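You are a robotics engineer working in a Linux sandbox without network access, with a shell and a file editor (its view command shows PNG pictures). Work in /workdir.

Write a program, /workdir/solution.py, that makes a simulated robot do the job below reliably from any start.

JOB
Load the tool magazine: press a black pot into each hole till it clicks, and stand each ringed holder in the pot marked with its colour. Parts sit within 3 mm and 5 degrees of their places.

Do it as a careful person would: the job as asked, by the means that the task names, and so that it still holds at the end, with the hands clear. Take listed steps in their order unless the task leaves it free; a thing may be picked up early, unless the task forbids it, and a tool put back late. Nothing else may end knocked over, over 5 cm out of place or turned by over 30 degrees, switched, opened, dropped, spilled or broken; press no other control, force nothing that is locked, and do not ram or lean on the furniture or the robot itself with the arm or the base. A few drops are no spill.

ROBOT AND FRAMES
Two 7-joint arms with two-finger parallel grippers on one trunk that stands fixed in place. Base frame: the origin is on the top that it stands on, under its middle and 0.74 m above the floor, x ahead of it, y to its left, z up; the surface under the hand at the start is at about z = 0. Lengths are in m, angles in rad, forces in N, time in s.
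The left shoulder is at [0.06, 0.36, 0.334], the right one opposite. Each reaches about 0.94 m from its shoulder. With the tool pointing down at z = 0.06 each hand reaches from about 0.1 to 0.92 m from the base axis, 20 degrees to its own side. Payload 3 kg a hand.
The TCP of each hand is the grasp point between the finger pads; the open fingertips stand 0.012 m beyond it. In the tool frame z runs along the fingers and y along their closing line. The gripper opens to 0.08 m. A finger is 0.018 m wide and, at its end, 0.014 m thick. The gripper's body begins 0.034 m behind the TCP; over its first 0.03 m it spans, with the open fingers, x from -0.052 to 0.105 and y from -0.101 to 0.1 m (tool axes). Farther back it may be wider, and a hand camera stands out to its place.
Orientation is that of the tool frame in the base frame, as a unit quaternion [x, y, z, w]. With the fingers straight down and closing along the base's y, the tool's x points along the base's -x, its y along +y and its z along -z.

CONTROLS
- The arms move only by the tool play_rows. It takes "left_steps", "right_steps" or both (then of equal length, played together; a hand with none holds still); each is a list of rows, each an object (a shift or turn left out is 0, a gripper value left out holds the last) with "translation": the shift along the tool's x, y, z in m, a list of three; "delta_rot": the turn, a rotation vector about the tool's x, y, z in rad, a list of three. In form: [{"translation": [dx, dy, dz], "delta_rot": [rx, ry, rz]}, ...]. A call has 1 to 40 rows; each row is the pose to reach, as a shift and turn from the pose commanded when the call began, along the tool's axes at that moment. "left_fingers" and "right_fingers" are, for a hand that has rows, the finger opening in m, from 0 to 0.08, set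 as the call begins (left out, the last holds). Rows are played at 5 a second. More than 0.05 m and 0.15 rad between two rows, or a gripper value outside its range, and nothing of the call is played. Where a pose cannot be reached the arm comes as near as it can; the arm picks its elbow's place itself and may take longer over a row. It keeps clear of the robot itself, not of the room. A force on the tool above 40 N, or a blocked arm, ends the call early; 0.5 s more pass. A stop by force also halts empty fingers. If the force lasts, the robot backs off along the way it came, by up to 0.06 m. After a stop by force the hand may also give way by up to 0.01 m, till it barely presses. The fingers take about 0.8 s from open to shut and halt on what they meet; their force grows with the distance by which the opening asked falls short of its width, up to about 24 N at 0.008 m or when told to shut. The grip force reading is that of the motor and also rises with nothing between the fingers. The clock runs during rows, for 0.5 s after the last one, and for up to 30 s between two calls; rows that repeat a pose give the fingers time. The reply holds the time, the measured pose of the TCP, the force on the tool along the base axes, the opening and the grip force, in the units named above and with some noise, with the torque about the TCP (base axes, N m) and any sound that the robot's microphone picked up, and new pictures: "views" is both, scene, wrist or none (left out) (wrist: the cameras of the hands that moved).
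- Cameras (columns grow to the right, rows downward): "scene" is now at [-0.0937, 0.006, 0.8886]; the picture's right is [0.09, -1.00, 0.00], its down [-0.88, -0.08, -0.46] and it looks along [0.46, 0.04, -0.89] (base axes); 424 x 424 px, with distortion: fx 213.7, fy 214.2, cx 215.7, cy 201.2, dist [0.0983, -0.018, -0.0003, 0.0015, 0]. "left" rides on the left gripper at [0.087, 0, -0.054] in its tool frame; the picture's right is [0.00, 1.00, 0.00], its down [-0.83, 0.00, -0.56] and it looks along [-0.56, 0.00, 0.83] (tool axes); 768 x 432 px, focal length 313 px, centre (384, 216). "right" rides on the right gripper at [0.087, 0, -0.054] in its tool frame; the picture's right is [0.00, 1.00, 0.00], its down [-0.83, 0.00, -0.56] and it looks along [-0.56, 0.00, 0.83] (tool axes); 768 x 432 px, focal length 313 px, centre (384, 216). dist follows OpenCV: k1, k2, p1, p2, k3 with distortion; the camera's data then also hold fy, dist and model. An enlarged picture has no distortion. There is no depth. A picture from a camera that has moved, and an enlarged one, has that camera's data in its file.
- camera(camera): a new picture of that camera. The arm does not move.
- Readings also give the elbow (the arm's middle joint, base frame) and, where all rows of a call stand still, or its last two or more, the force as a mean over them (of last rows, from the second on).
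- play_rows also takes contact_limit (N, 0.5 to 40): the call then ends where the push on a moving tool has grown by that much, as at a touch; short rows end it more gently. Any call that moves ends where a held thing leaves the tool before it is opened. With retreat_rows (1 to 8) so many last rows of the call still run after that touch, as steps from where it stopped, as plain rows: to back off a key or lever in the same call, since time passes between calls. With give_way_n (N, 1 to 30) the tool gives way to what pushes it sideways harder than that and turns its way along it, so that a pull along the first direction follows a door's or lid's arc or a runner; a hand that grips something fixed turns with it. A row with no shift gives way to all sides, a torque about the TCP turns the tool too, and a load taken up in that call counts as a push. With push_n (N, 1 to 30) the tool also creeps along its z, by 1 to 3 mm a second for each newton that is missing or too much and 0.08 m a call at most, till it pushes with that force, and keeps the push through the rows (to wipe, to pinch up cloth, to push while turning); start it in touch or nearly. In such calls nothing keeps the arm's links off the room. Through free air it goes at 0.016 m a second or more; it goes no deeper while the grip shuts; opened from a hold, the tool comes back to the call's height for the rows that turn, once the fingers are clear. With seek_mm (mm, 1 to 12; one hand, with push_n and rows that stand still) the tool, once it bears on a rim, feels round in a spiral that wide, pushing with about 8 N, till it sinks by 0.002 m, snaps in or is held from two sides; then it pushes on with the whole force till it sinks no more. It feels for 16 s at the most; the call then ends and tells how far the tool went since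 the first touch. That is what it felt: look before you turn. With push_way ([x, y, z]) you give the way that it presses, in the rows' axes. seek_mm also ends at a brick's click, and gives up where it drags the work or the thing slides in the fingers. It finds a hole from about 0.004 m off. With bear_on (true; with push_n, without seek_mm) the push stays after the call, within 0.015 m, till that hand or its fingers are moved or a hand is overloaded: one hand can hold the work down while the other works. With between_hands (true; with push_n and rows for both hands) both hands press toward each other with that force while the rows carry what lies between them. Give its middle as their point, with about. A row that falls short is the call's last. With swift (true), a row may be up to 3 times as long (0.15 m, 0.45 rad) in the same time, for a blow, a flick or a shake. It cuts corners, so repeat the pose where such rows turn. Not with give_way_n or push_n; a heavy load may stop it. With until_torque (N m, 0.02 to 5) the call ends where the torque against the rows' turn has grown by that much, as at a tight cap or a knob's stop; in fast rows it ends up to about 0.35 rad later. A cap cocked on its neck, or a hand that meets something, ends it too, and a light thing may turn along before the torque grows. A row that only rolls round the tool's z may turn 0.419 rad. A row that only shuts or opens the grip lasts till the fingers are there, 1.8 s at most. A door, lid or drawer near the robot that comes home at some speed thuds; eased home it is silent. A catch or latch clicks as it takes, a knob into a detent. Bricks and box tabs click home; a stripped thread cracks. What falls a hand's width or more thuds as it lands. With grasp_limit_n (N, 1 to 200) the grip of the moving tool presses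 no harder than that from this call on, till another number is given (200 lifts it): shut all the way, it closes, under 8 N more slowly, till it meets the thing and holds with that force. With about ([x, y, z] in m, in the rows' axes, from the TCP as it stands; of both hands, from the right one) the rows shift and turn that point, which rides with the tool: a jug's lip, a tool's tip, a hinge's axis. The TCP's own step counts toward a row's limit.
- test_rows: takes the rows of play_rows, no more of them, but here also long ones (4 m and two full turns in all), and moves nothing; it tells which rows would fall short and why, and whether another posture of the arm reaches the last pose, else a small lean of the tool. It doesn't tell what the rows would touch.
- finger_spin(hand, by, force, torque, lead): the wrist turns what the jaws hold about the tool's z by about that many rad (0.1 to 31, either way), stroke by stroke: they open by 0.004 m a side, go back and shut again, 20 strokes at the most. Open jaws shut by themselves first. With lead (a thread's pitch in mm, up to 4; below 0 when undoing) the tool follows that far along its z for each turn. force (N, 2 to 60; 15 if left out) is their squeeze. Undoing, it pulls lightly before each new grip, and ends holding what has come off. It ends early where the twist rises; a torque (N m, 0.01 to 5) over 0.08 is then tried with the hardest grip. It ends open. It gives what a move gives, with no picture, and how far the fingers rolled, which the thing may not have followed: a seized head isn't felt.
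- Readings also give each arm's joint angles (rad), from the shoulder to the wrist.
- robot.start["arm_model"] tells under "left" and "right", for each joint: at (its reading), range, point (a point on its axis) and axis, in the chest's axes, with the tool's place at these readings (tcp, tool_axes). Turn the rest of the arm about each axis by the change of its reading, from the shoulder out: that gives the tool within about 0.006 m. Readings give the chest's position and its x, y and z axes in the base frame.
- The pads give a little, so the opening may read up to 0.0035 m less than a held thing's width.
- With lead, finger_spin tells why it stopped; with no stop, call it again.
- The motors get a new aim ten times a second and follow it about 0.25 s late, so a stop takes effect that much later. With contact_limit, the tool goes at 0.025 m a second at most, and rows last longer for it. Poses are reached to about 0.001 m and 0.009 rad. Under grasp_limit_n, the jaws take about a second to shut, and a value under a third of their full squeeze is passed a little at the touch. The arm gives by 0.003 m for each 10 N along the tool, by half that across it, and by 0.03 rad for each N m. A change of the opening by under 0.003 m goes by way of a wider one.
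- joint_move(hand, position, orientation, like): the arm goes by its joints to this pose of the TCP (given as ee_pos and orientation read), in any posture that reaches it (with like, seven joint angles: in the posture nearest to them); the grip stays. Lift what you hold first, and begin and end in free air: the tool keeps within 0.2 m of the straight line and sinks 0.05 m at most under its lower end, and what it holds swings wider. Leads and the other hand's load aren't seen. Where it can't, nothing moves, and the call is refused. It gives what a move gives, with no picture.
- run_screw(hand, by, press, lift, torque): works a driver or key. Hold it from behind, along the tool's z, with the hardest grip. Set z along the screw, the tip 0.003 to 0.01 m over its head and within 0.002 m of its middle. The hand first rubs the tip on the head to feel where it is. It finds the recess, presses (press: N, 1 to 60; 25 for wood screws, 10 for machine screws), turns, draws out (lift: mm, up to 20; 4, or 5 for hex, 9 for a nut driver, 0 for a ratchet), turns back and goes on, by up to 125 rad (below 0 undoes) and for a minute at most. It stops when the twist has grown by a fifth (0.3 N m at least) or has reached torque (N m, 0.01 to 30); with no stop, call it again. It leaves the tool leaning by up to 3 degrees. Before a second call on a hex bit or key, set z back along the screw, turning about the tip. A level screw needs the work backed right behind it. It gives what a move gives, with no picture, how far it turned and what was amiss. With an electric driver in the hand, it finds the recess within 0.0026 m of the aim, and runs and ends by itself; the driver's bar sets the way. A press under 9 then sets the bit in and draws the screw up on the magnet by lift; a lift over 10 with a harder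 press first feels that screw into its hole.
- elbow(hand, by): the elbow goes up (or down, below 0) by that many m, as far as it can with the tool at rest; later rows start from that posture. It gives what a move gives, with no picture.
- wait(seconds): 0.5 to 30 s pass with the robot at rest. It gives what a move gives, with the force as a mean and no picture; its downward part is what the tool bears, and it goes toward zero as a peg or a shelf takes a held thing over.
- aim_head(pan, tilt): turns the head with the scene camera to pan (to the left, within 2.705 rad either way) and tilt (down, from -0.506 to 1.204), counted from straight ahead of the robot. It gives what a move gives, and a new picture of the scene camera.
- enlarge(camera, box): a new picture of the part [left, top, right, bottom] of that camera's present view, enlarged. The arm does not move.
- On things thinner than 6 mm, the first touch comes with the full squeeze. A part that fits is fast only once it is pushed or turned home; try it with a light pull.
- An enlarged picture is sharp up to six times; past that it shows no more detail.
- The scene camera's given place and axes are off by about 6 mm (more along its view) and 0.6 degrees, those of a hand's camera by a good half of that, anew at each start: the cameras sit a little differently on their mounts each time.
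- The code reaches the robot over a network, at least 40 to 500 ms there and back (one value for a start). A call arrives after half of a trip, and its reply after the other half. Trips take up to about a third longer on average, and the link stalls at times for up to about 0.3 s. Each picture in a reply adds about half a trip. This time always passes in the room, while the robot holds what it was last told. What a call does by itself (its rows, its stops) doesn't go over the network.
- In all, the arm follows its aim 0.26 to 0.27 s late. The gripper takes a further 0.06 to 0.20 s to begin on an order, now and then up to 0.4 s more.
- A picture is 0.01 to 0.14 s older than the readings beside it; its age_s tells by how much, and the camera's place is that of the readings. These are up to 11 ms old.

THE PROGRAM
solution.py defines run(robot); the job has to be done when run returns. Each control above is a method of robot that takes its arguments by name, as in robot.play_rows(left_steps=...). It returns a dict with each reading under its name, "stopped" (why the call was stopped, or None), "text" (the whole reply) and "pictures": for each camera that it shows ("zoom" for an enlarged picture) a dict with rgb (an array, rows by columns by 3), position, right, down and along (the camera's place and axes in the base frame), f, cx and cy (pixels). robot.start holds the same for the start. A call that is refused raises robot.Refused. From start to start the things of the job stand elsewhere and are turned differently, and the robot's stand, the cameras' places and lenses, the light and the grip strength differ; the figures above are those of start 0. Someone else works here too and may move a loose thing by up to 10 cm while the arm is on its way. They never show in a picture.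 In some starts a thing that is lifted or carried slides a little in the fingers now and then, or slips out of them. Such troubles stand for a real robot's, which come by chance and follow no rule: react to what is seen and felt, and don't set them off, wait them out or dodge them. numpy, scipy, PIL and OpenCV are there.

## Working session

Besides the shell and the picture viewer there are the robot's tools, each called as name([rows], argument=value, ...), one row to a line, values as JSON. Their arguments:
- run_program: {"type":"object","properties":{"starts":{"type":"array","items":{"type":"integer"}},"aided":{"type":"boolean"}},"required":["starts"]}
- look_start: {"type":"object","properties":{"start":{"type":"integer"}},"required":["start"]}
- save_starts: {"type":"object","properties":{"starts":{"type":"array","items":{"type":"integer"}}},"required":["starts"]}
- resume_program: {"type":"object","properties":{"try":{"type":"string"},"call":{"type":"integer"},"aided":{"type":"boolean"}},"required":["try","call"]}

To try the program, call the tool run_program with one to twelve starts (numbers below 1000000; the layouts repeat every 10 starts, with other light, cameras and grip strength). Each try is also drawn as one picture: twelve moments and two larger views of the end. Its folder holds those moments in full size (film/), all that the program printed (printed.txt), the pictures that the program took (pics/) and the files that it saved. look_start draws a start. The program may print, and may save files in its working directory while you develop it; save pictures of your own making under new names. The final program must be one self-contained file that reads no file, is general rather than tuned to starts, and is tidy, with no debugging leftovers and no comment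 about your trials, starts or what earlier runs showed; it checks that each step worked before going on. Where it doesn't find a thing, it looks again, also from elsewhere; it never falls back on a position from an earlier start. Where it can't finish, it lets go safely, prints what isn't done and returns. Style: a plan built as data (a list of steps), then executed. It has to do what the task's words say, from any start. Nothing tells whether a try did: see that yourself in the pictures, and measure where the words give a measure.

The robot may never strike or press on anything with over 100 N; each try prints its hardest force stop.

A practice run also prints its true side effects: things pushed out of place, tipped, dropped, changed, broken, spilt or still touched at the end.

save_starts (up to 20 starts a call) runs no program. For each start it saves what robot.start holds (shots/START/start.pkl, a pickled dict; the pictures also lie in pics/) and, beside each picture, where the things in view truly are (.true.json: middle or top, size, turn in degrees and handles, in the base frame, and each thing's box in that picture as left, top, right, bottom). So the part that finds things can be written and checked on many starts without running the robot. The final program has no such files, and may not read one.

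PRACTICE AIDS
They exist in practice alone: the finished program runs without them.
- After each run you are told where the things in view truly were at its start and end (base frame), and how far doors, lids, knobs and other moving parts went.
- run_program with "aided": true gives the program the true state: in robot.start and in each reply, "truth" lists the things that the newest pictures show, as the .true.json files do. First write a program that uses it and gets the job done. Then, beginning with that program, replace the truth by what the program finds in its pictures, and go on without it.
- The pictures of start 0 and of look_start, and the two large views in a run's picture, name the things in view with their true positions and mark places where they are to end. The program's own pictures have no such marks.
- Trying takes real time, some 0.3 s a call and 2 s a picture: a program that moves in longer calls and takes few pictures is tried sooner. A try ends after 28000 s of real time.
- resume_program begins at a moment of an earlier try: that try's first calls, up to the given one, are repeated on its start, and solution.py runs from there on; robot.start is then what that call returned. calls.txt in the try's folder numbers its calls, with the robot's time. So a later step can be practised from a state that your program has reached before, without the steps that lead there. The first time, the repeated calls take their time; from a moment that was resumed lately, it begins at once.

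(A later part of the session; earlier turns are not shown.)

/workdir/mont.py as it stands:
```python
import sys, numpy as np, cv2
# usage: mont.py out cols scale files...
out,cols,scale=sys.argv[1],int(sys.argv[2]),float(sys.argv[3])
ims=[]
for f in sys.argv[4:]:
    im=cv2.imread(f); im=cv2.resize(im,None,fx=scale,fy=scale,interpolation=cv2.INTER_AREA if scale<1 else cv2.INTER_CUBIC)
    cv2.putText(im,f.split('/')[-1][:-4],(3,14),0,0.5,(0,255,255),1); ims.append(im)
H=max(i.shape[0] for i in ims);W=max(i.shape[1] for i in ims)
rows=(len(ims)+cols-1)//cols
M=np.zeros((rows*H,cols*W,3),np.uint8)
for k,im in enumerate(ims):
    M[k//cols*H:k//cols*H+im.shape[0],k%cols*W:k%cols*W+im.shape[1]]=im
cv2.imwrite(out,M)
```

```bash
cd /workdir; cat src/d_parts.py; cat dv.py
```

```text
# ---------------------------------------------------------------------------- finding pots and holders

PAINT, BORE, NOSE, STEEL = range(4)  # kinds of edges
EDGE_WEIGHTS = np.array([1.0, 1.0, 0.7, 0.25])
RING = 2  # which section of a holder is painted

SURE, LIKELY = 0.62, 0.48  # shares of a part's edges that are where they should be

# seen: the number of edge points in sight.
Sighting = namedtuple("Sighting", "part sureness seen")


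def crossed_by(section, eye, points):
    """In a part's frame: whether the lines of sight to the points cross a section, and whether before them."""
    low, high, first, last = section
    rays = points - eye + 1e-9
    span = np.sort((np.array([low, high]) - eye[2]) / rays[:, 2:], 1)
    share = np.clip(-(rays[:, :2] @ eye[:2]) / (rays[:, :2] ** 2).sum(1), *span.T)
    nearest = eye + share[:, None] * rays
    return norm(nearest[:, :2]) < np.interp(nearest[:, 2], (low, high), (first, last)) + 0.0008, share < 0.998


def outline(part, view):
    """Points on the part's visible edges, in its own frame, with their tangents, outward sides and kinds."""
    eye = (view.at - part.foot) @ turn(swing(UP, part.axis))
    facing, away = np.arctan2(eye[1], eye[0]), norm(eye[:2]) + 1e-6
    spokes, edges = level(facing + around(24)), []
    kinds = (PAINT, PAINT) if part.shape is POT else (STEEL, STEEL, PAINT, NOSE, NOSE)
    for index, (low, high, first, last) in enumerate(part.shape.sections):
        taper = (last - first) / (high - low)
        graze = (first + taper * (eye[2] - low)) / away
        front = np.cos(around(24)) > graze
        points, tangents = [], []
        for height, radius, face_seen in ((low, first, eye[2] < low), (high, last, eye[2] > high)):
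            rim = spokes[front != face_seen][::1 if radius > 0.013 else 3]
            if radius > 0.013 or height == high:
                chamfer = 0.0013 if height == 0 or index > RING + 1 else 0.0005 * (index < RING)
                points.append((radius - chamfer) * rim + UP * height)
                tangents.append(np.cross(UP, rim) * (1 if (height == high) == face_seen else -1))
        for sign in (-1, 1) if abs(graze) < 1 else ():
            spoke = level(facing + sign * np.arccos(graze))
            rise = np.arange(0.002, high - low - 0.001, 0.003)[:, None]
            points.append((first + taper * rise) * spoke + UP * (low + rise))
            tangents.append(np.tile(sign * (UP + taper * spoke), (len(rise), 1)))
        points, tangents = np.vstack(points), np.vstack(tangents)
        free = np.ones(len(points), bool)
        for other, section in enumerate(part.shape.sections):
            if other != index:
                crossed, before = crossed_by(section, eye, points)
                free &= ~(crossed & (before | (kinds[other] == kinds[index])))
        edges.append((points[free], tangents[free], np.full(free.sum(), kinds[index])))
    if part.shape is POT and eye[2] - POT_TOP > 0.3 * away:
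        edges.append((BORE_RADIUS * spokes + UP * (POT_TOP - 0.001), np.cross(spokes, UP), np.full(24, BORE)))
    return [np.concatenate(column) for column in zip(*edges)]


def edge_rating(kind, shape, camera):
    """Rates how much a place looks like this kind of edge of the shape; a clear one is above 1."""
    def contrast(slope, inside, outside):
        return norm(slope) / (1.5 + 0.02 * (inside.mean(-1) + outside.mean(-1)))

    def dark_inside(slope, inside, outside):
        return contrast(slope, inside, outside) * np.where(slope.sum(-1) > 0, 1, 0.4)

    def pot(slope, inside, outside):
        return dark_inside(slope, inside, outside) * ramp(likeness(inside, POT, camera), -0.1, 0.3)

    def bore(slope, inside, outside):
        return contrast(slope, inside, outside) * (slope.sum(-1) < 0) * ramp(likeness(inside, POT, camera), 0, 0.2)

    return (pot if shape is POT else paint_edge(shape, camera), bore, dark_inside, contrast)[kind]


def nudged(part, state):
    """The part with its middle shifted by the first three numbers and its axis tilted by the last two."""
    axis = turn(swing(UP, part.axis)) @ unit(np.r_[state[3:], 1])
    return Part(part.shape, part.middle + state[:3] - part.shape.middle * axis, axis)


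def scan_outline(part, view, doubt, others):
    """Scan across the part's edges; yields each kind with its scan, its shift for a nudge and the picture's scale."""
    local, tangents, kinds = outline(part, view)
    axes = turn(swing(UP, part.axis))
    points = part.foot + local @ axes.T
    seen = view.shows(points) & ~is_hidden(view, points, others)
    tangents = tangents @ axes.T
    pixels, normals = edge_normals(view, points, tangents, np.cross(tangents, unit(view.at - points)))
    motions = [*np.eye(3), np.cross(axes[:, 1], points - part.middle), np.cross(-axes[:, 0], points - part.middle)]
    slope = np.stack([((view.project(points + 1e-5 * motion) - pixels) * normals).sum(1) for motion in motions], 1) / 1e-5
    for kind in np.unique(kinds[seen]):
        rows = seen & (kinds == kind)
        reach = min(2 + 1.5 * norm(slope[rows] * doubt).max(), 60)
        scan = Scan(view, pixels[rows], normals[rows], reach, edge_rating(kind, part.shape, view.camera))
        yield kind, scan, slope[rows], view.scale(part.middle)


def fit_part(views, guess, reach=0.005, tilt_doubt=0.04, others=()):
    """Fit a part to its edges in the pictures, from a guess that is good to about reach and tilt_doubt."""
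    views = [view for view in views if norm(view.at - guess.middle) < 0.6 and view.shows(guess.middle + 0.012 * CORNERS).any()]
    doubt = np.r_[np.broadcast_to(reach, 3), tilt_doubt, tilt_doubt]
    scans = [scan for view in views for scan in scan_outline(guess, view, doubt, others)]
    if not scans:
        return Sighting(guess, 0.0, 0)
    random, best = np.random.default_rng(0), np.zeros((1, 5))
    for share in (0.8, 0.4, 0.2, 0.1):
        states = best[np.arange(500) % len(best)] + share * doubt * random.normal(size=(500, 5))
        slack = share * (0.25 * doubt[:3].max() + 0.008 * tilt_doubt)
        score = sum(EDGE_WEIGHTS[kind] * scan.support(states @ slope.T, 0.5 + slack * scale).sum(1)
                    for kind, scan, slope, scale in scans)
        best = states[np.argsort(((states / doubt) ** 2).sum(1) - score)[:12]]
    part, centre = nudged(guess, best[0]), best[0]
    scans = [scan for view in views for scan in scan_outline(part, view, doubt / 4, others)]
    state = np.zeros(5)
    for _ in range(6):
        matrix, vector = np.diag(doubt ** -2.0), -centre / doubt ** 2
        fits, seen = np.zeros(4), np.zeros(4)
        for kind, scan, slope, scale in scans:
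            noise = 0.6 + 0.0004 * scale
            offsets, strengths = scan.nearest(slope @ state, 1.5 * noise)
            miss, clearness = (offsets - slope @ state) / noise, ramp(strengths, 0.5, 1.5)
            weights = EDGE_WEIGHTS[kind] * clearness / (noise * (1.5 + miss ** 2)) ** 2
            matrix, vector = matrix + slope.T * weights @ slope, vector + slope.T @ (weights * offsets)
            fits[kind] += clearness[np.abs(miss) < 1].sum()
            seen[kind] += len(miss)
        state = np.linalg.solve(matrix, vector)
    sureness = min(fits @ EDGE_WEIGHTS / (seen @ EDGE_WEIGHTS + 5), 0.3 + fits[PAINT] / (seen[PAINT] + 2))
    return Sighting(nudged(part, state), sureness, seen[:STEEL].sum())


def disc_kernel(outer, inner=-1.0):
    half = int(outer / CELL)
    radius = np.hypot(*np.mgrid[-half:half + 1, -half:half + 1]) * CELL
    return ((radius > inner) & (radius <= outer)).astype(np.uint8)


def zone_mean(image, zone):
    return cv2.filter2D(image.astype(np.float32), -1, (zone / zone.sum()).astype(np.float32))


def consensus(flats, rating):
    """For each cell of the table grid, the mean rating of its colour in the pictures that show it."""
    total, count = np.zeros((2, *flats[0].seen.shape), np.float32)
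    for colours, seen, camera in flats:
        total[seen] += rating(colours, camera)
        count += seen
    return total / (count + 0.3)


def blobs(layers, shape):
    """Places where the pictures agree on a small patch of the shape's colour, the clearest first."""
    responses = []
    for flats in layers.values():
        alike = consensus(flats, lambda rgb, camera: likeness(rgb, shape, camera))
        response = zone_mean(alike, disc_kernel(0.021)) - zone_mean(alike, disc_kernel(0.04, 0.029))
        goes_on = cv2.dilate(zone_mean(alike, disc_kernel(0.013)), disc_kernel(0.044, 0.038))
        responses.append(response if shape is POT else response * (1 - 0.85 * goes_on))
    best, heights = np.max(responses, 0), np.array(list(layers))[np.argmax(responses, 0)]
    peaks = (best == cv2.dilate(best, disc_kernel(0.02))) & (best > 0.02)
    order = np.argsort(-best[peaks])
    return (table_grid(0.0)[peaks] + np.outer(heights[peaks], UP))[order]


def resting(shape, middle, axis):
    """The part with its middle here, raised if it would sink into the table."""
    part = Part(shape, middle - shape.middle * axis, axis)
    return part._replace(foot=part.foot - UP * min(part.skin()[:, 2].min(), 0))


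def best_of(sightings):
    return max(sightings, key=lambda sighting: sighting.sureness)


def fit_standing(views, shape, spot, others):
    """Fit a part that stands, or nearly so, to a patch of its colour."""
    first = fit_part(views, resting(shape, spot - 0.003 * UP, UP), (0.004, 0.004, 0.008), 0.08, others)
    return first if first.sureness < 0.35 else fit_part(views, resting(shape, first.part.middle, first.part.axis), 0.003, 0.05, others)


def fit_fallen(views, shape, spot, others):
    """Fit a part that may lie any way to a patch of its colour."""
    nearest = sorted((view for view in views if view.shows(spot + 0.01 * CORNERS).all()), key=lambda view: norm(view.at - spot))
    tilts = ((0.6, 8), (1.3, 12), (2.1, 8), (np.pi, 1)) if shape is POT else ((0.5, 8), (1.0, 12), (1.6, 16), (2.1, 12))
    axes = np.vstack([np.sin(tilt) * level(around(count)) + np.cos(tilt) * UP for tilt, count in tilts])
    rough = [fit_part(nearest[:3], resting(shape, spot - 0.012 * UP, axis), (0.006, 0.006, 0.01), 0.16, others) for axis in axes]
    rough.sort(key=lambda sighting: -sighting.sureness)
    better = best_of(fit_part(views, sighting.part, 0.005, 0.1, others) for sighting in rough[:4])
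    return fit_part(views, better.part, 0.003, 0.05, others)


def find_parts(views, shapes, known, is_free):
    """Search the pictures for one more part of each of the shapes, besides those known."""
    if not shapes:
        return []
    layers = {z: [view.flattened(z) for view in views] for z in (0.025, 0.035, 0.046, 0.058, 0.07, 0.082)}
    spots = {shape.name: blobs(layers, shape) for shape in set(shapes)}
    shapes, found = list(shapes), []
    for fit, enough, patience in ((fit_standing, SURE, 6), (fit_any_way, 0.56, 6)):
        for shape in dict.fromkeys(shapes):
            misses = 0
            for spot in spots[shape.name]:
                others = [part for part in known + found if norm(part.middle - spot) < 0.2]
                if shape in shapes and misses < patience and is_free(spot, shape) and not is_taken(spot, others, 0.006):
                    sighting = fit(views, shape, spot, others)
                    if sighting.sureness > enough and not is_taken(sighting.part.middle, others, 0.012):
                        found.append(sighting.part)
                        shapes.remove(shape)
                    else:
                        misses += 1
    return found


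def fit_any_way(views, shape, spot, others):
    standing, fallen = fit_standing(views, shape, spot, others), fit_fallen(views, shape, spot, others)
    return standing if standing.sureness > fallen.sureness - 0.03 else fallen


def is_taken(spot, parts, within):
    return any(part.distance(spot) < within for part in parts)

import glob,pickle,time,sys,os,json
exec(''.join(open(f).read() for f in sorted(glob.glob('/workdir/src/*.py'))))
np.set_printoptions(suppress=True,linewidth=200)
def loadv(f,cam):
    d=pickle.load(open(f[:-4]+'.pkl','rb')); d['rgb']=cv2.imread(f[:-4]+'.png')[...,::-1]
    v=View(d,cam,Pose(*d['pose']),d['opening']); v.d=d; v.name=os.path.basename(f)[:-4]; return v
def calib(run,say=False):
    out={}
    for side in('left','right'):
        cam=Camera(); vs=[v for v in (loadv(f,cam) for f in sorted(glob.glob(run+'/*_cal.png'))) if v.d['side']==side]
        t=time.time(); ms=[spot_magazine(v) for v in vs]
        learn_paints(vs,ms)
        vs+=[v for v in (loadv(f,cam) for f in sorted(glob.glob(run+'/*_survey.png'))) if v.d['side']==side]
        m,a,n=fit_magazine(vs,ms[0],calibrate=True)
        if say: print(run,side,(m.centre*1000).round(1),np.degrees(m.heading).round(2),vs[0].d['truth'][0]['centre'],a,n,(cam.mount*1000).round(1),round(time.time()-t,2))
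        out[side]=(cam,m)
    return out
def ccalib(run):
    f=run+'/calib.pk'
    if not os.path.exists(f):
        C=calib(run); pickle.dump({s:(c.mount,(c.paints,c.dim_white),tuple(m)) for s,(c,m) in C.items()},open(f,'wb'))
    out={}
    for s,(a,b,m) in pickle.load(open(f,'rb')).items():
        c=Camera(); c.mount,(c.paints,c.dim_white)=a,b; out[s]=(c,Magazine(*m))
    return out
def views_of(run,pat):
    C=ccalib(run); out=[]
    for f in sorted(glob.glob(f'{run}/*{pat}*.png')):
        if not os.path.exists(f[:-4]+'.pkl'): continue
        side=pickle.load(open(f[:-4]+'.pkl','rb'))['side']; v=loadv(f,C[side][0]); v.mag=C[side][1]; v.side=side; out.append(v)
    return out
def tparts(truth):
    out=[]
    for t in truth[1:]:
        sh=POT if 'pot' in t['name'] else HOLDERS[t['name'].split('-')[0]]
        out.append((Part(sh,np.array(t['centre'])-UP*t['size'][2]/2,UP),t))
    return out
def draw(v,part,size=200,reach=0.0015,txt=''):
    c=v.project(part.point(0.013 if part.shape is POT else 0.055)); r=v.scale(part.middle)*(0.04 if part.shape is POT else 0.07); k=size/(2*r)
    im=cv2.warpAffine(v.rgb[...,::-1].astype(np.uint8),np.array([[k,0,size/2-k*c[0]],[0,k,size/2-k*c[1]]]),(size,size),flags=cv2.INTER_CUBIC)
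    if part.shape is POT: im=(255*(im/255.)**0.6).astype(np.uint8)
    local,tg,kinds=outline(part,v); P=v.project(part.foot+local@turn(swing(UP,part.axis)).T)
    for p,kd in zip(P,kinds):
        a=(p-c)*k+size/2; cv2.circle(im,tuple(np.round(a).astype(int)),1,[(0,255,0),(255,255,0),(0,0,255),(255,0,255)][kd],-1)
    cv2.putText(im,txt,(2,12),0,0.4,(0,255,255),1)
    return im
def sheet(ims,cols,f='v/m1.png'):
    ims=ims+[ims[0]*0]*(-len(ims)%cols); cv2.imwrite(f,np.vstack([np.hstack(ims[i:i+cols]) for i in range(0,len(ims),cols)]))
```

```bash
cd /workdir; cat runs/010_start1/log.txt; cat runs/010_start1/calls.txt | head; cut -c1-170 runs/010_start2/log.txt | grep -v measure | head -120
```

```text
#1 t3.0     None stopped in row 10 (right hand): the force on the tool passed  F [-0.7, 1.7, -0.4] tcp [ 0.4176 -0.5498  0.3345]
#1 t3.0 Stopping: the right arm was stopped in row 10 (right hand): the force on the tool passed its limit at 40 N (the readings are from after the stop); the commanded pose is now the measured one.
#2 t5.7 Not done: press a pot into the red hole till it clicks; press a pot into the teal hole till it clicks; press a pot into the yellow hole till it clicks; press a pot into the purple hole till it clicks; press a pot into the green hole till it clicks; press a pot into the orange hole till it clicks; press a pot into the blue hole till it clicks; press a pot into the pink hole till it clicks; press a pot into the white hole till it clicks; stand the red-ringed holder in its pot; stand the teal-ringed holder in its pot; stand the yellow-ringed holder in its pot; stand the purple-ringed holder in its pot; stand the green-ringed holder in its pot; stand the orange-ringed holder in its pot; stand the blue-ringed holder in its pot; stand the pink-ringed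 holder in its pot; stand the white-ringed holder in its pot.
1 3.0 s play_rows
2 5.7 s play_rows
#34 t67.9 UPDATE missing [] 8 views 3.0s []
#34 t67.9 CHOOSE pot 0 right [ 0.614 -0.122  0.006] tilt 0 lean 0 h 0.027 head 2.62 cost 0.0 0.6s
#44 t86.5    load [-1.1 -0.4 31.2] [-0.005  0.004 -1.   ] 0.83 op 0.0471 err [0.3 0.5 0.7] tilt 0.3/0
#46 t89.7    load [-1.6 -0.2 31.5] [-0.005  0.005 -1.   ] 0.77 op 0.0471 err [-0.1  0.   0.3] tilt 0.4/0
#47 t91.1    lined 0 [0.6   0.09  0.028] tcp [0.6025 0.0884 0.0595] off [-0.3  0.2 34.1] q [ 0.52  0.78  0.21  1.55 -0.2   0.83 -1.82]
#48 t93.7     None stopped in row 10 (right hand): the force on the tool change  F [-1.5, -0.4, 0.2] tcp [0.6016 0.0889 0.0732]
#49 t96.7     snap stopped in row 2 (right hand): it sank and bears again, or i seek F [1.2, 0.7, 0.0] tcp [0.6011 0.0891 0.0597]
#52 t100.2 CHOOSE pot 1 right [ 0.546 -0.122  0.006] tilt 0 lean 0 h 0.027 head 2.62 cost 0.0 0.6s
#62 t113.6    load [-0.9 -0.3 31.8] [-0.007  0.005 -1.   ] 0.82 op 0.0472 err [ 0.4 -0.3  0.3] tilt 0.5/0
#64 t117.3    load [-0.9 -0.3 33. ] [-0.008  0.003 -1.   ] 0.71 op 0.0469 err [ 1.1 -0.1 -0.1] tilt 0.4/0
#66 t119.5    lined 1 [0.579 0.158 0.028] tcp [0.5805 0.1569 0.061 ] off [-0.6  0.2 34.2] q [ 0.62  0.88  0.22  1.37 -0.2   0.92 -1.74]
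#67 t122.9     snap stopped in row 14 (right hand): the force on the tool change  F [-0.1, 0.8, 0.0] tcp [0.5797 0.1575 0.0613]
#70 t126.4 CHOOSE pot 2 right [ 0.478 -0.122  0.006] tilt 0 lean 0 h 0.027 head 2.62 cost 0.0 0.6s
#80 t141.4    load [-1.8 -0.3 32.3] [-0.005  0.003 -1.   ] 0.83 op 0.0468 
#82 t145.3    load [-2.4 -0.1 32.3] [-0.003  0.003 -1.   ] 0.75 op 0.0468 
#84 t147.5    lined 2 [0.519 0.196 0.028] tcp [0.5209 0.1948 0.0603] off [ 0.6 -0.1 34. ] q [ 0.7   0.84  0.23  1.44 -0.22  0.88 -1.63]
#85 t150.1     None stopped in row 9 (right hand): the force on the tool changed  F [-0.9, -0.5, 0.6] tcp [0.5205 0.195  0.0745]
#86 t153.4     snap stopped in row 2 (right hand): it sank and bears again, or i seek F [0.0, 0.5, 0.5] tcp [0.5193 0.1955 0.0605]
#89 t156.8 CHOOSE pot 3 right [ 0.392 -0.125  0.001] tilt 0 lean 0 h 0.027 head 3.32 cost 0.0 0.6s
#99 t170.5    load [-1.3  0.4 31.9] [-0.012  0.004 -1.   ] 0.82 op 0.0471 err [0.2 0.2 0.5] tilt 0.5/0
#101 t174.3    load [-2.1  1.  32.6] [-0.012  0.005 -1.   ] 0.71 op 0.0471 err [-0.2 -1.   0.7] tilt 0.3/0
#102 t175.7    lined 3 [0.448 0.186 0.028] tcp [0.4499 0.1881 0.0606] off [ 0.   0.1 34.3] q [ 0.68  0.72  0.31  1.69 -0.27  0.79 -2.21]
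#103 t178.3     None stopped in row 9 (right hand): the force on the tool changed  F [-0.8, -1.1, 0.9] tcp [0.4495 0.188  0.0747]
#104 t181.4     snap stopped in row 2 (right hand): it sank and bears again, or i seek F [0.1, 1.6, 0.0] tcp [0.4484 0.1874 0.061 ]
#107 t185.0 CHOOSE pot 4 right [ 0.362 -0.203  0.002] tilt 0 lean 0 h 0.027 head 3.32 cost 0.0 0.6s
#117 t199.1    load [-0.8  0.5 31.1] [-0.006  0.004 -1.   ] 0.83 op 0.0458 
#119 t203.1    load [-1.3  0.5 31.1] [-0.007  0.007 -1.   ] 0.82 op 0.0458 
#120 t204.4    lined 4 [0.399 0.133 0.028] tcp [0.4008 0.1345 0.0591] off [ 0.4  0.1 33.8] q [ 0.67  0.54  0.3   2.01 -0.26  0.63 -2.17]
#121 t206.9     None stopped in row 9 (right hand): the force on the tool changed  F [-0.7, -1.1, 2.3] tcp [0.4005 0.1347 0.0738]
#122 t210.1     snap stopped in row 2 (right hand): it sank and bears again, or i seek F [0.2, 1.2, 0.3] tcp [0.3992 0.1342 0.0598]
#125 t213.6 CHOOSE pot 5 right [ 0.547 -0.258  0.006] tilt 0 lean 0 h 0.027 head 3.67 cost 0.0 0.5s
#135 t229.7    load [-1.1  1.3 32.5] [-0.006  0.001 -1.   ] 0.81 op 0.0468 err [ 0.5 -0.7  0.6] tilt 0.4/0
#137 t233.8    load [-1.7  1.4 32.1] [-0.009  0.002 -1.   ] 0.77 op 0.0468 err [ 0.2 -1.8  1. ] tilt 0.2/0
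#138 t235.1    lined 5 [0.396 0.062 0.028] tcp [0.3972 0.0642 0.0601] off [ 0.3 -0.  34.5] q [ 0.6   0.4   0.29  2.24 -0.22  0.53 -2.78]
#139 t237.6     None stopped in row 9 (right hand): the force on the tool changed  F [-0.8, -0.3, 0.2] tcp [0.3967 0.0638 0.0746]
#140 t240.7     snap stopped in row 2 (right hand): it sank and bears again, or i seek F [-0.6, 0.0, 0.4] tcp [0.3959 0.063  0.0607]
#143 t244.1 CHOOSE pot 6 right [ 0.689 -0.149  0.   ] tilt 0 lean 0 h 0.027 head 2.97 cost 0.0 0.6s
#153 t257.9    load [-0.4  0.3 31.8] [-0.002  0.001 -1.   ] 0.82 op 0.0471 err [ 0.6 -0.4  0.3] tilt 0.4/0
#155 t261.5    load [-1.6  0.5 31.8] [-0.003  0.002 -1.   ] 0.76 op 0.0471 err [-0.4 -0.4  0.5] tilt 0.1/0
#156 t262.8    lined 6 [0.441 0.005 0.028] tcp [0.4418 0.005  0.0598] off [-0.6 -0.3 33.6] q [ 0.65  0.36  0.1   2.3  -0.08  0.49 -2.15]
#157 t265.2     None stopped in row 9 (right hand): the force on the tool changed  F [-0.1, 0.2, 0.2] tcp [0.4416 0.0049 0.0745]
#158 t268.2     snap stopped in row 2 (right hand): it sank and bears again, or i seek F [1.2, 1.3, 1.2] tcp [0.4398 0.005  0.0602]
#161 t271.7 CHOOSE pot 7 right [ 0.615 -0.258  0.006] tilt 0 lean 0 h 0.027 head 2.97 cost 0.0 0.6s
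#171 t285.4    load [-1.1  0.2 30.6] [ 0.    -0.002 -1.   ] 0.87 op 0.0467 err [ 0.2 -0.4  0.8] tilt 0.3/0
#173 t288.8    load [-1.6  0.6 30.9] [-0.001 -0.    -1.   ] 0.71 op 0.0467 err [-0.3 -0.7  0.4] tilt 0.3/0
#174 t290.1    lined 7 [ 0.51  -0.011  0.028] tcp [ 0.512  -0.0102  0.0589] off [ 0.4 -0.3 34.2] q [ 0.64  0.45  0.02  2.14 -0.01  0.55 -2.3 ]
#175 t292.6     None stopped in row 9 (right hand): the force on the tool changed  F [0.3, 0.1, -0.1] tcp [ 0.5122 -0.0096  0.0732]
#176 t295.8     snap stopped in row 2 (right hand): it sank and bears again, or i seek F [0.6, 0.6, 1.6] tcp [ 0.5116 -0.0107  0.0586]
#179 t299.5 CHOOSE pot 8 right [ 0.535 -0.36   0.002] tilt 0 lean 0 h 0.027 head 3.49 cost 0.0 0.6s
#189 t313.6    load [-0.1  0.8 31.2] [-0.007  0.002 -1.   ] 0.83 op 0.0471 
#191 t317.8    load [-0.4  0.9 31. ] [-0.007  0.002 -1.   ] 0.79 op 0.0471 
#194 t321.0    lined 8 [0.574 0.023 0.028] tcp [0.5742 0.024  0.059 ] off [-0.2 -0.2 33.7] q [ 0.39  0.63  0.27  1.84 -0.24  0.7  -2.7 ]
#195 t323.5     None stopped in row 9 (right hand): the force on the tool changed  F [0.1, 0.0, -1.0] tcp [0.5741 0.0246 0.074 ]
#196 t326.7     snap stopped in row 2 (right hand): it sank and bears again, or i seek F [1.7, 0.6, 0.9] tcp [0.5729 0.0236 0.0591]
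#199 t330.1 CHOOSE red 0 left [0.623 0.557 0.   ] tilt 0 lean 0 h 0.078 head -0.0 cost 0.0 0.8s
#211 t353.0    load [ 1.3  0.3 82.1] [-0.003 -0.015 -1.   ] 0.68 op 0.0199 err [-0.5 -1.3 -0.3] tilt 0.8/1
#213 t357.9    load [ 0.6  0.7 82.2] [-0.007 -0.022 -1.   ] 0.73 op 0.0199 err [ 0.1 -0.5 -1.2] tilt 0.4/0
#214 t359.2    lined 0 [0.601 0.089 0.034] tcp [0.5995 0.09   0.1162] off [-0.6  0.2 33.9] q [ 0.17  0.42  0.3   2.03 -0.16  0.7   0.56]
#215 t362.8     None stopped in row 14 (left hand): the force on the tool changed  F [-0.9, -0.4, -2.8] tcp [0.5999 0.09   0.116 ]
#218 t365.9 CHOOSE teal 1 left [0.693 0.285 0.   ] tilt 0 lean 0 h 0.078 head -0.7 cost 0.0 0.3s
#228 t378.6    load [-0.4 -0.6 82.1] [-0.007 -0.013 -1.   ] 0.74 op 0.0148 err [ 0.1 -2.   0.4] tilt 0.9/1
#230 t381.4    load [-0.6  0.1 82.5] [-0.007 -0.013 -1.   ] 0.75 op 0.0148 err [ 0.7 -2.1 -0.2] tilt 0.1/0
#231 t382.7    lined 1 [0.578 0.157 0.034] tcp [0.5773 0.1589 0.1164] off [ 0.2 -0.3 33.9] q [ 0.01  0.31  0.36  2.2  -0.15  0.65 -0.23]
#232 t386.3     None stopped in row 14 (left hand): the force on the tool changed  F [0.7, -0.1, -1.7] tcp [0.5778 0.1588 0.1162]
#235 t389.6 CHOOSE yellow 2 left [0.338 0.412 0.001] tilt 0 lean 48 h 0.037 head 1.75 cost 0.0 0.7s
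#245 t407.2    load [-27.6   0.4  29.7] [ 0.749 -0.008 -0.663] 0.72 op 0.0396 err [ 0.4 -0.5 -1.3] tilt 0.5/0
#247 t411.8    load [-27.5   0.3  29.2] [ 0.752 -0.008 -0.659] 0.75 op 0.0396 err [ 0.6 -0.3 -0.4] tilt 0.2/0
#248 t413.2    lined 2 [0.517 0.196 0.034] tcp [0.5163 0.1994 0.0739] off [ 0.4  0.1 34.3] q [-0.05  0.27  0.22  2.46  1.49  0.73  0.57]
#249 t416.7     None stopped in row 14 (left hand): the force on the tool changed  F [0.5, 1.0, -2.4] tcp [0.5162 0.1994 0.0738]
#252 t420.9 CHOOSE purple 3 left [0.556 0.523 0.001] tilt 0 lean 0 h 0.092 head 1.57 cost 0.0 0.9s
#262 t434.7    load [ 0.2 -0.9 96.1] [-0.005  0.007 -1.   ] 0.75 op 0.0156 err [ 0.8 -0.2 -0.1] tilt 0.6/0
#264 t438.7    load [-0.  -0.6 96.2] [-0.011  0.007 -1.   ] 0.73 op 0.0156 err [ 0.5  0.7 -1. ] tilt 0.3/1
#265 t440.0    lined 3 [0.446 0.186 0.034] tcp [0.4462 0.185  0.1302] off [ 0.   0.3 33.4] q [ 0.09 -0.06  0.34  2.64  0.03  0.56  1.97]
#266 t443.6     None stopped in row 14 (left hand): the force on the tool changed  F [0.9, 0.4, -3.5] tcp [0.4463 0.1853 0.1299]
#269 t446.4 CHOOSE green 4 left [0.684 0.205 0.001] tilt 0 lean 48 h 0.037 head 0.7 cost 0.0 0.7s
#279 t461.6    load [-27.4  -0.3  29.7] [ 0.748 -0.004 -0.664] 0.68 op 0.0393 err [-0.2 -0.9  0.7] tilt 0.5/0
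#280 t470.7 SLID green-ringed holder [-3.  0.  4.] [0.399, 0.133, 0.12] tilt 1 op 0.0391 tcp [0.401 0.13  0.108]
#281 t470.7    load [-28.9   0.   28.6] [ 0.751 -0.018 -0.66 ] 0.73 op 0.0391 err [-0.4 -1.8  5.3] tilt 0.9/1
#282 t472.0    lined 4 [0.398 0.133 0.034] tcp [0.3992 0.1313 0.0746] off [-0.2 -0.1 33.8] q [ 0.2   0.52  0.53  2.08 -0.44  1.5  -0.03]
#283 t475.1     None stopped in row 12 (left hand): the force on the tool changed  F [-0.1, 0.2, -3.7] tcp [0.3995 0.1311 0.0805]
#284 t481.7     None stopped in row 2 (left hand): it sank and bears again, or is seek F [0.4, -0.9, -3.5] tcp [0.3998 0.1312 0.0803]
#284 t481.7 Trying again: stand the green-ringed holder in its pot (the green part did not go home).
#287 t489.8 SLID green-ringed holder [-4.  0.  4.] [0.407, 0.537, 0.315] tilt 15 op 0.0393 tcp [0.412 0.537 0.31 ]
#294 t500.0 UPDATE missing [] 4 views 0.2s []
#296 t506.3    load [-36.2  -1.7  33.5] [ 0.769  0.017 -0.639] 0.74 op 0.0393 err [ 0.2 -1.4  1.6] tilt 2.7/1
#299 t508.6    load [-36.3  -2.2  33.8] [ 0.769  0.023 -0.639] 0.66 op 0.0393 err [-0.9 -1.   1.5] tilt 0.2/2
#300 t509.9    lined 4 [0.397 0.133 0.034] tcp [0.3996 0.1312 0.0836] off [-0.2  0.1 34.6] q [ 0.25  0.5   0.49  2.07 -0.43  1.53 -0.01]
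#301 t512.0     None stopped in row 7 (left hand): the force on the tool changed   F [0.5, -0.3, -2.8] tcp [0.399  0.1317 0.104 ]
#302 t522.3     None stopped in row 2 (left hand): it sank and bears again, or is seek F [0.7, 0.0, -2.3] tcp [0.399  0.1296 0.0855]
#305 t525.6 CHOOSE orange 5 left [0.476 0.437 0.008] tilt 0 lean 48 h 0.037 head -1.4 cost 0.4 0.8s
#315 t539.4    load [-27.9  -0.2  29.5] [ 0.746 -0.002 -0.666] 0.7 op 0.0392 err [-0.4 -0.7 -0.1] tilt 0.3/0
#317 t546.7    load [-27.9   0.1  29.5] [ 0.744 -0.01  -0.668] 0.67 op 0.0392 err [ 0.1 -0.6 -0.4] tilt 0.6/0
#318 t548.1    lined 5 [0.394 0.061 0.034] tcp [0.3957 0.0581 0.0744] off [ 0.4 -0.2 34.4] q [ 0.38  0.59  0.55  1.97 -0.6   1.54 -0.13]
#319 t551.6     None stopped in row 14 (left hand): the force on the tool changed  F [0.7, 0.8, -2.0] tcp [0.3959 0.0579 0.0745]
#322 t555.1 CHOOSE blue 6 left [0.697 0.414 0.001] tilt 0 lean 0 h 0.08 head -1.4 cost 0.0 1.2s
#332 t570.5    load [ 1.1  0.3 83.8] [-0.007 -0.013 -1.   ] 0.61 op 0.019 err [-0.4 -1.1 -0.4] tilt 0.7/1
#334 t577.4    load [ 1.9 -0.1 85.2] [-0.012 -0.008 -1.   ] 0.74 op 0.0185 err [-0.9 -0.3 -0.5] tilt 0.4/1
#335 t578.8    lined 6 [0.439 0.005 0.034] tcp [0.4394 0.0038 0.1192] off [-0.4 -0.3 33.5] q [ 0.05  0.26  0.69  2.32 -0.27  0.63 -0.46]
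#336 t582.2     None stopped in row 14 (left hand): the force on the tool changed  F [0.8, -0.2, -2.7] tcp [0.4388 0.0041 0.1191]
#339 t585.5 CHOOSE pink 7 left [0.448 0.529 0.   ] tilt 0 lean 0 h 0.066 head -1.22 cost 0.0 1.1s
#349 t601.1    load [-10.9  -0.6  67.4] [ 0.235  0.009 -0.972] 0.71 op 0.0149 err [-0.5 -0.9  0.4] tilt 13.6/1
#351 t608.7    load [-10.3  -0.6  67.5] [ 0.234  0.004 -0.972] 0.67 op 0.0149 err [-1.1  0.1  1.1] tilt 0.3/13
#352 t610.0    lined 7 [ 0.509 -0.011  0.034] tcp [ 0.5108 -0.016   0.102 ] off [ 0.6 -0.  34.2] q [ 0.14  0.58  0.64  1.88 -0.52  1.06 -0.17]
#353 t612.2     None stopped in row 7 (left hand): the force on the tool changed   F [0.3, -0.1, -2.8] tcp [ 0.5111 -0.0161  0.1219]
#354 t629.5     None  seek F [-1.3, -1.9, 4.1] tcp [ 0.5149 -0.0181  0.1192]
#354 t629.5 Trying again: stand the pink-ringed holder in its pot (the pink part did not go home).
#364 t648.4 UPDATE missing [] 4 views 0.1s []
#366 t653.3    load [-7.3 -2.7 65.6] [ 0.191  0.04  -0.981] 0.74 op 0.0148 err [-1.  -0.6  1.4] tilt 3.5/14
#370 t656.6    load [-7.2 -3.2 65.1] [ 0.189  0.041 -0.981] 0.75 op 0.0148 err [-0.5 -0.8  2.3] tilt 0.3/11
#372 t658.9    lined 7 [ 0.509 -0.011  0.034] tcp [ 0.5141 -0.0102  0.0993] off [ 0.3  0.  33.9] q [ 0.18  0.53  0.52  1.93 -0.21  0.94  0.82]
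#373 t660.9     None stopped in row 7 (left hand): the force on the tool changed   F [-0.4, 0.5, -1.9] tcp [ 0.5141 -0.0112  0.1206]
#374 t678.2     None  seek F [3.0, 2.8, 5.6] tcp [ 0.5201 -0.0108  0.1181]
#374 t678.2 Trying again: stand the pink-ringed holder in its pot (the pink part did not go home).
#384 t697.5 UPDATE missing [] 4 views 0.1s []
#386 t702.4    load [-7.  -3.  65.4] [ 0.189  0.039 -0.981] 0.63 op 0.0148 err [-0.7 -1.1  2.9] tilt 0.2/14
#387 t703.7    lined 7 [ 0.508 -0.011  0.034] tcp [ 0.5141 -0.0106  0.0996] off [ 0.6 -0.1 34.2] q [ 0.24  0.51  0.45  1.93 -0.16  0.93  0.77]
#388 t705.7     None stopped in row 6 (left hand): the force on the tool changed   F [0.1, -0.3, -2.7] tcp [ 0.5138 -0.011   0.122 ]
#389 t723.0 SLID pink-ringed holder [-2. -0. -1.] [0.511, -0.015, 0.104] tilt 14 op 0.015 tcp [ 0.514 -0.016  0.121]
#389 t723.0     None  seek F [3.1, 2.5, 7.7] tcp [ 0.5139 -0.0156  0.121 ]
#389 t723.0 Trying again: stand the pink-ringed holder in its pot (the pink part did not go home).
```

```bash
cd /workdir; ls shots/0 shots/0/pics; python3 mont.py v/m1.png 5 0.9 $(for i in 0 1 2 3 4 5 6 7 8 9; do ls shots/$i/pics/*scene.png; done); python3 mont.py v/m2.png 5 0.9 $(for i in 10 11 12 13 14 15 16 17 18 19; do ls shots/$i/pics/*scene.png; done); cut -c1-170 runs/010_start2/log.txt | grep -v measure | tail -n +121
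```

```text
shots/0:
pics
start.pkl

shots/0/pics:
000_left.json
000_left.png
000_left.true.json
000_right.json
000_right.png
000_right.true.json
000_scene.json
000_scene.png
000_scene.true.json
#399 t743.2 UPDATE missing [] 4 views 0.1s []
#401 t748.3    load [ 1.6  0.7 67.3] [-0.04  -0.031 -0.999] 0.7 op 0.0149 err [ 0.3 -1.2  0.2] tilt 13.9/11
#401 t748.3 Trying again: stand the pink-ringed holder in its pot (the pink part has shifted in the fingers).
#411 t768.0 UPDATE missing [] 4 views 0.1s []
#413 t772.9    load [ 2.3  0.8 67.2] [-0.039 -0.029 -0.999] 0.59 op 0.0149 err [ 0.1 -0.5  0.7] tilt 0.4/3
#415 t775.3    lined 7 [ 0.509 -0.011  0.034] tcp [ 0.5081 -0.01    0.1013] off [-0.2 -0.5 34. ] q [ 0.38  0.39  0.32  2.13 -0.24  0.61  1.21]
#416 t778.8     None stopped in row 14 (left hand): the force on the tool changed  F [0.6, 0.4, -2.6] tcp [ 0.5081 -0.0101  0.1023]
#419 t781.9 CHOOSE white 8 left [0.361 0.339 0.   ] tilt 0 lean 54 h 0.037 head 1.4 cost 0.0 1.3s
#429 t797.9    load [-31.3  -0.1  25.7] [ 0.809 -0.004 -0.588] 0.78 op 0.0396 err [ 0.5 -0.7 -0.4] tilt 0.3/0
#431 t800.8    load [-31.1   0.2  25.9] [ 0.808 -0.004 -0.589] 0.78 op 0.0395 err [ 0.6 -0.3 -0.8] tilt 0.3/0
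#432 t802.1    lined None [0.404 0.252 0.   ] tcp [0.4041 0.2546 0.0404] off [ 0.2 -0.3 34.4] q [-0.04  0.24  0.    2.68  1.37  0.97  0.27]
#433 t805.5     None stopped in row 14 (left hand): the force on the tool changed  F [-0.9, -0.9, -1.9] tcp [0.4032 0.2545 0.0399]
#436 t809.2 CHOOSE white 8 left [0.403 0.253 0.002] tilt 0 lean 0 h 0.064 head 1.22 cost 0.0 0.8s
#446 t823.2    load [ 0.7 -0.5 66.9] [-0.005 -0.002 -1.   ] 0.68 op 0.0168 err [ 0.1 -1.6  1.5] tilt 0.4/1
#447 t829.4 SLID white-ringed holder [0. 0. 4.] [0.572, 0.024, 0.113] tilt 0 op 0.0164 tcp [0.572 0.023 0.136]
#448 t829.4    load [ 2.5 -0.1 68.5] [-0.01 -0.   -1.  ] 0.66 op 0.0164 err [-0.5 -2.6  4.3] tilt 0.4/0
#450 t831.6    lined 8 [0.572 0.022 0.034] tcp [0.5729 0.0245 0.1025] off [ 0.2  0.2 33.8] q [ 0.17  0.5   0.43  1.97 -0.32  0.74  2.01]
#451 t833.5     None stopped in row 5 (left hand): the force on the tool changed   F [-0.8, 0.1, -2.0] tcp [0.5731 0.025  0.1261]
#452 t842.0     None stopped in row 2 (left hand): it sank and bears again, or is seek F [0.3, 0.3, -2.0] tcp [0.5733 0.0229 0.1066]
#452 t842.0 Trying again: stand the white-ringed holder in its pot (the white part did not go home).
#457 t853.7 SLID white-ringed holder [-1. -0.  2.] [0.663, 0.527, 0.286] tilt 15 op 0.0164 tcp [0.668 0.527 0.309]
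#462 t859.8 UPDATE missing [] 4 views 0.1s []
#464 t864.6    load [ 1.   0.6 71.1] [ 0.013 -0.017 -1.   ] 0.73 op 0.0164 err [-2.4 -1.4  2.4] tilt 1.6/3
#465 t866.0    lined 8 [0.572 0.022 0.034] tcp [0.5739 0.0235 0.1051] off [-0.1  0.2 33.7] q [ 0.38  0.46  0.2   1.98 -0.1   0.71  0.99]
#466 t867.9     None stopped in row 6 (left hand): the force on the tool changed   F [-0.7, -0.8, -3.5] tcp [0.5741 0.0227 0.1277]
#467 t885.3     None  seek F [0.2, -1.2, 4.8] tcp [0.5721 0.0228 0.127 ]
#467 t885.3 Trying again: stand the white-ringed holder in its pot (the white part did not go home).
#470 t893.7 SLID white-ringed holder [-190.   27.  196.] [0.416, 0.556, 0.022] tilt 102 op 0.0 tcp [0.381 0.528 0.311]
#470 t893.7     thud   F [-0.6, 0.5, 0.0] tcp [0.3814 0.528  0.3111]
#472 t895.0 SLID white-ringed holder [-3.  6.  0.] [0.419, 0.562, 0.02] tilt 90 op 0.0 tcp [0.382 0.527 0.311]
#472 t895.0     None stopped in row 1 (left hand): the held thing left the tool;   F [0.7, -0.6, -0.5] tcp [0.3817 0.527  0.3108]
#472 t895.0 Looking again (the white part slipped from the fingers).
#481 t907.6 UPDATE missing ['white'] 4 views 5.7s []
#499 t943.3 UPDATE missing [] 13 views 3.1s [('white', [0.374, 0.541, 0.021], 90)]
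#499 t943.3 CHOOSE white 8 left [0.374 0.541 0.021] tilt 90 lean 62 h 0.037 head -2.73 cost 1.0 1.0s
#509 t961.8    load [-31.8  -0.1  22.5] [ 0.884 -0.003 -0.468] 0.37 op 0.0395 err [-0.6 -0.1 -0.4] tilt 90.9/90
#511 t967.5    load [-32.5  -0.6  21.1] [ 0.885 -0.005 -0.465] 0.77 op 0.0395 err [-1.1 -0.5 -0.2] tilt 0.2/1
#512 t968.8    lined None [0.436 0.52  0.   ] tcp [0.4356 0.5164 0.0385] off [-0.2  0.  34. ] q [ 0.33  0.33 -0.4   2.67 -1.88  0.91 -0.14]
#513 t972.3     None stopped in row 14 (left hand): the force on the tool changed  F [0.7, 0.3, -2.7] tcp [0.4357 0.5176 0.0386]
#516 t976.2 CHOOSE white 8 left [0.436 0.52  0.002] tilt 0 lean 0 h 0.064 head -2.44 cost 0.0 0.9s
#526 t991.6    load [-0.3  0.2 67.6] [ 0.003 -0.    -1.   ] 0.63 op 0.0172 err [-1.1 -1.4  0.4] tilt 0.3/0
#528 t1000.0    load [ 0.5  0.2 66.7] [-0.001 -0.003 -1.   ] 0.71 op 0.0172 err [-0.8 -0.8  1.3] tilt 0.5/0
#530 t1002.3    lined 8 [0.572 0.023 0.034] tcp [0.5717 0.0227 0.1007] off [ 0.   0.1 33.5] q [ 1.57  0.88 -1.11  1.91  0.95  1.01 -2.43]
#531 t1005.7     None stopped in row 13 (left hand): the force on the tool changed  F [0.1, -1.1, -2.3] tcp [0.5717 0.0229 0.1023]
#543 t1036.9 The magazine is loaded.
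```

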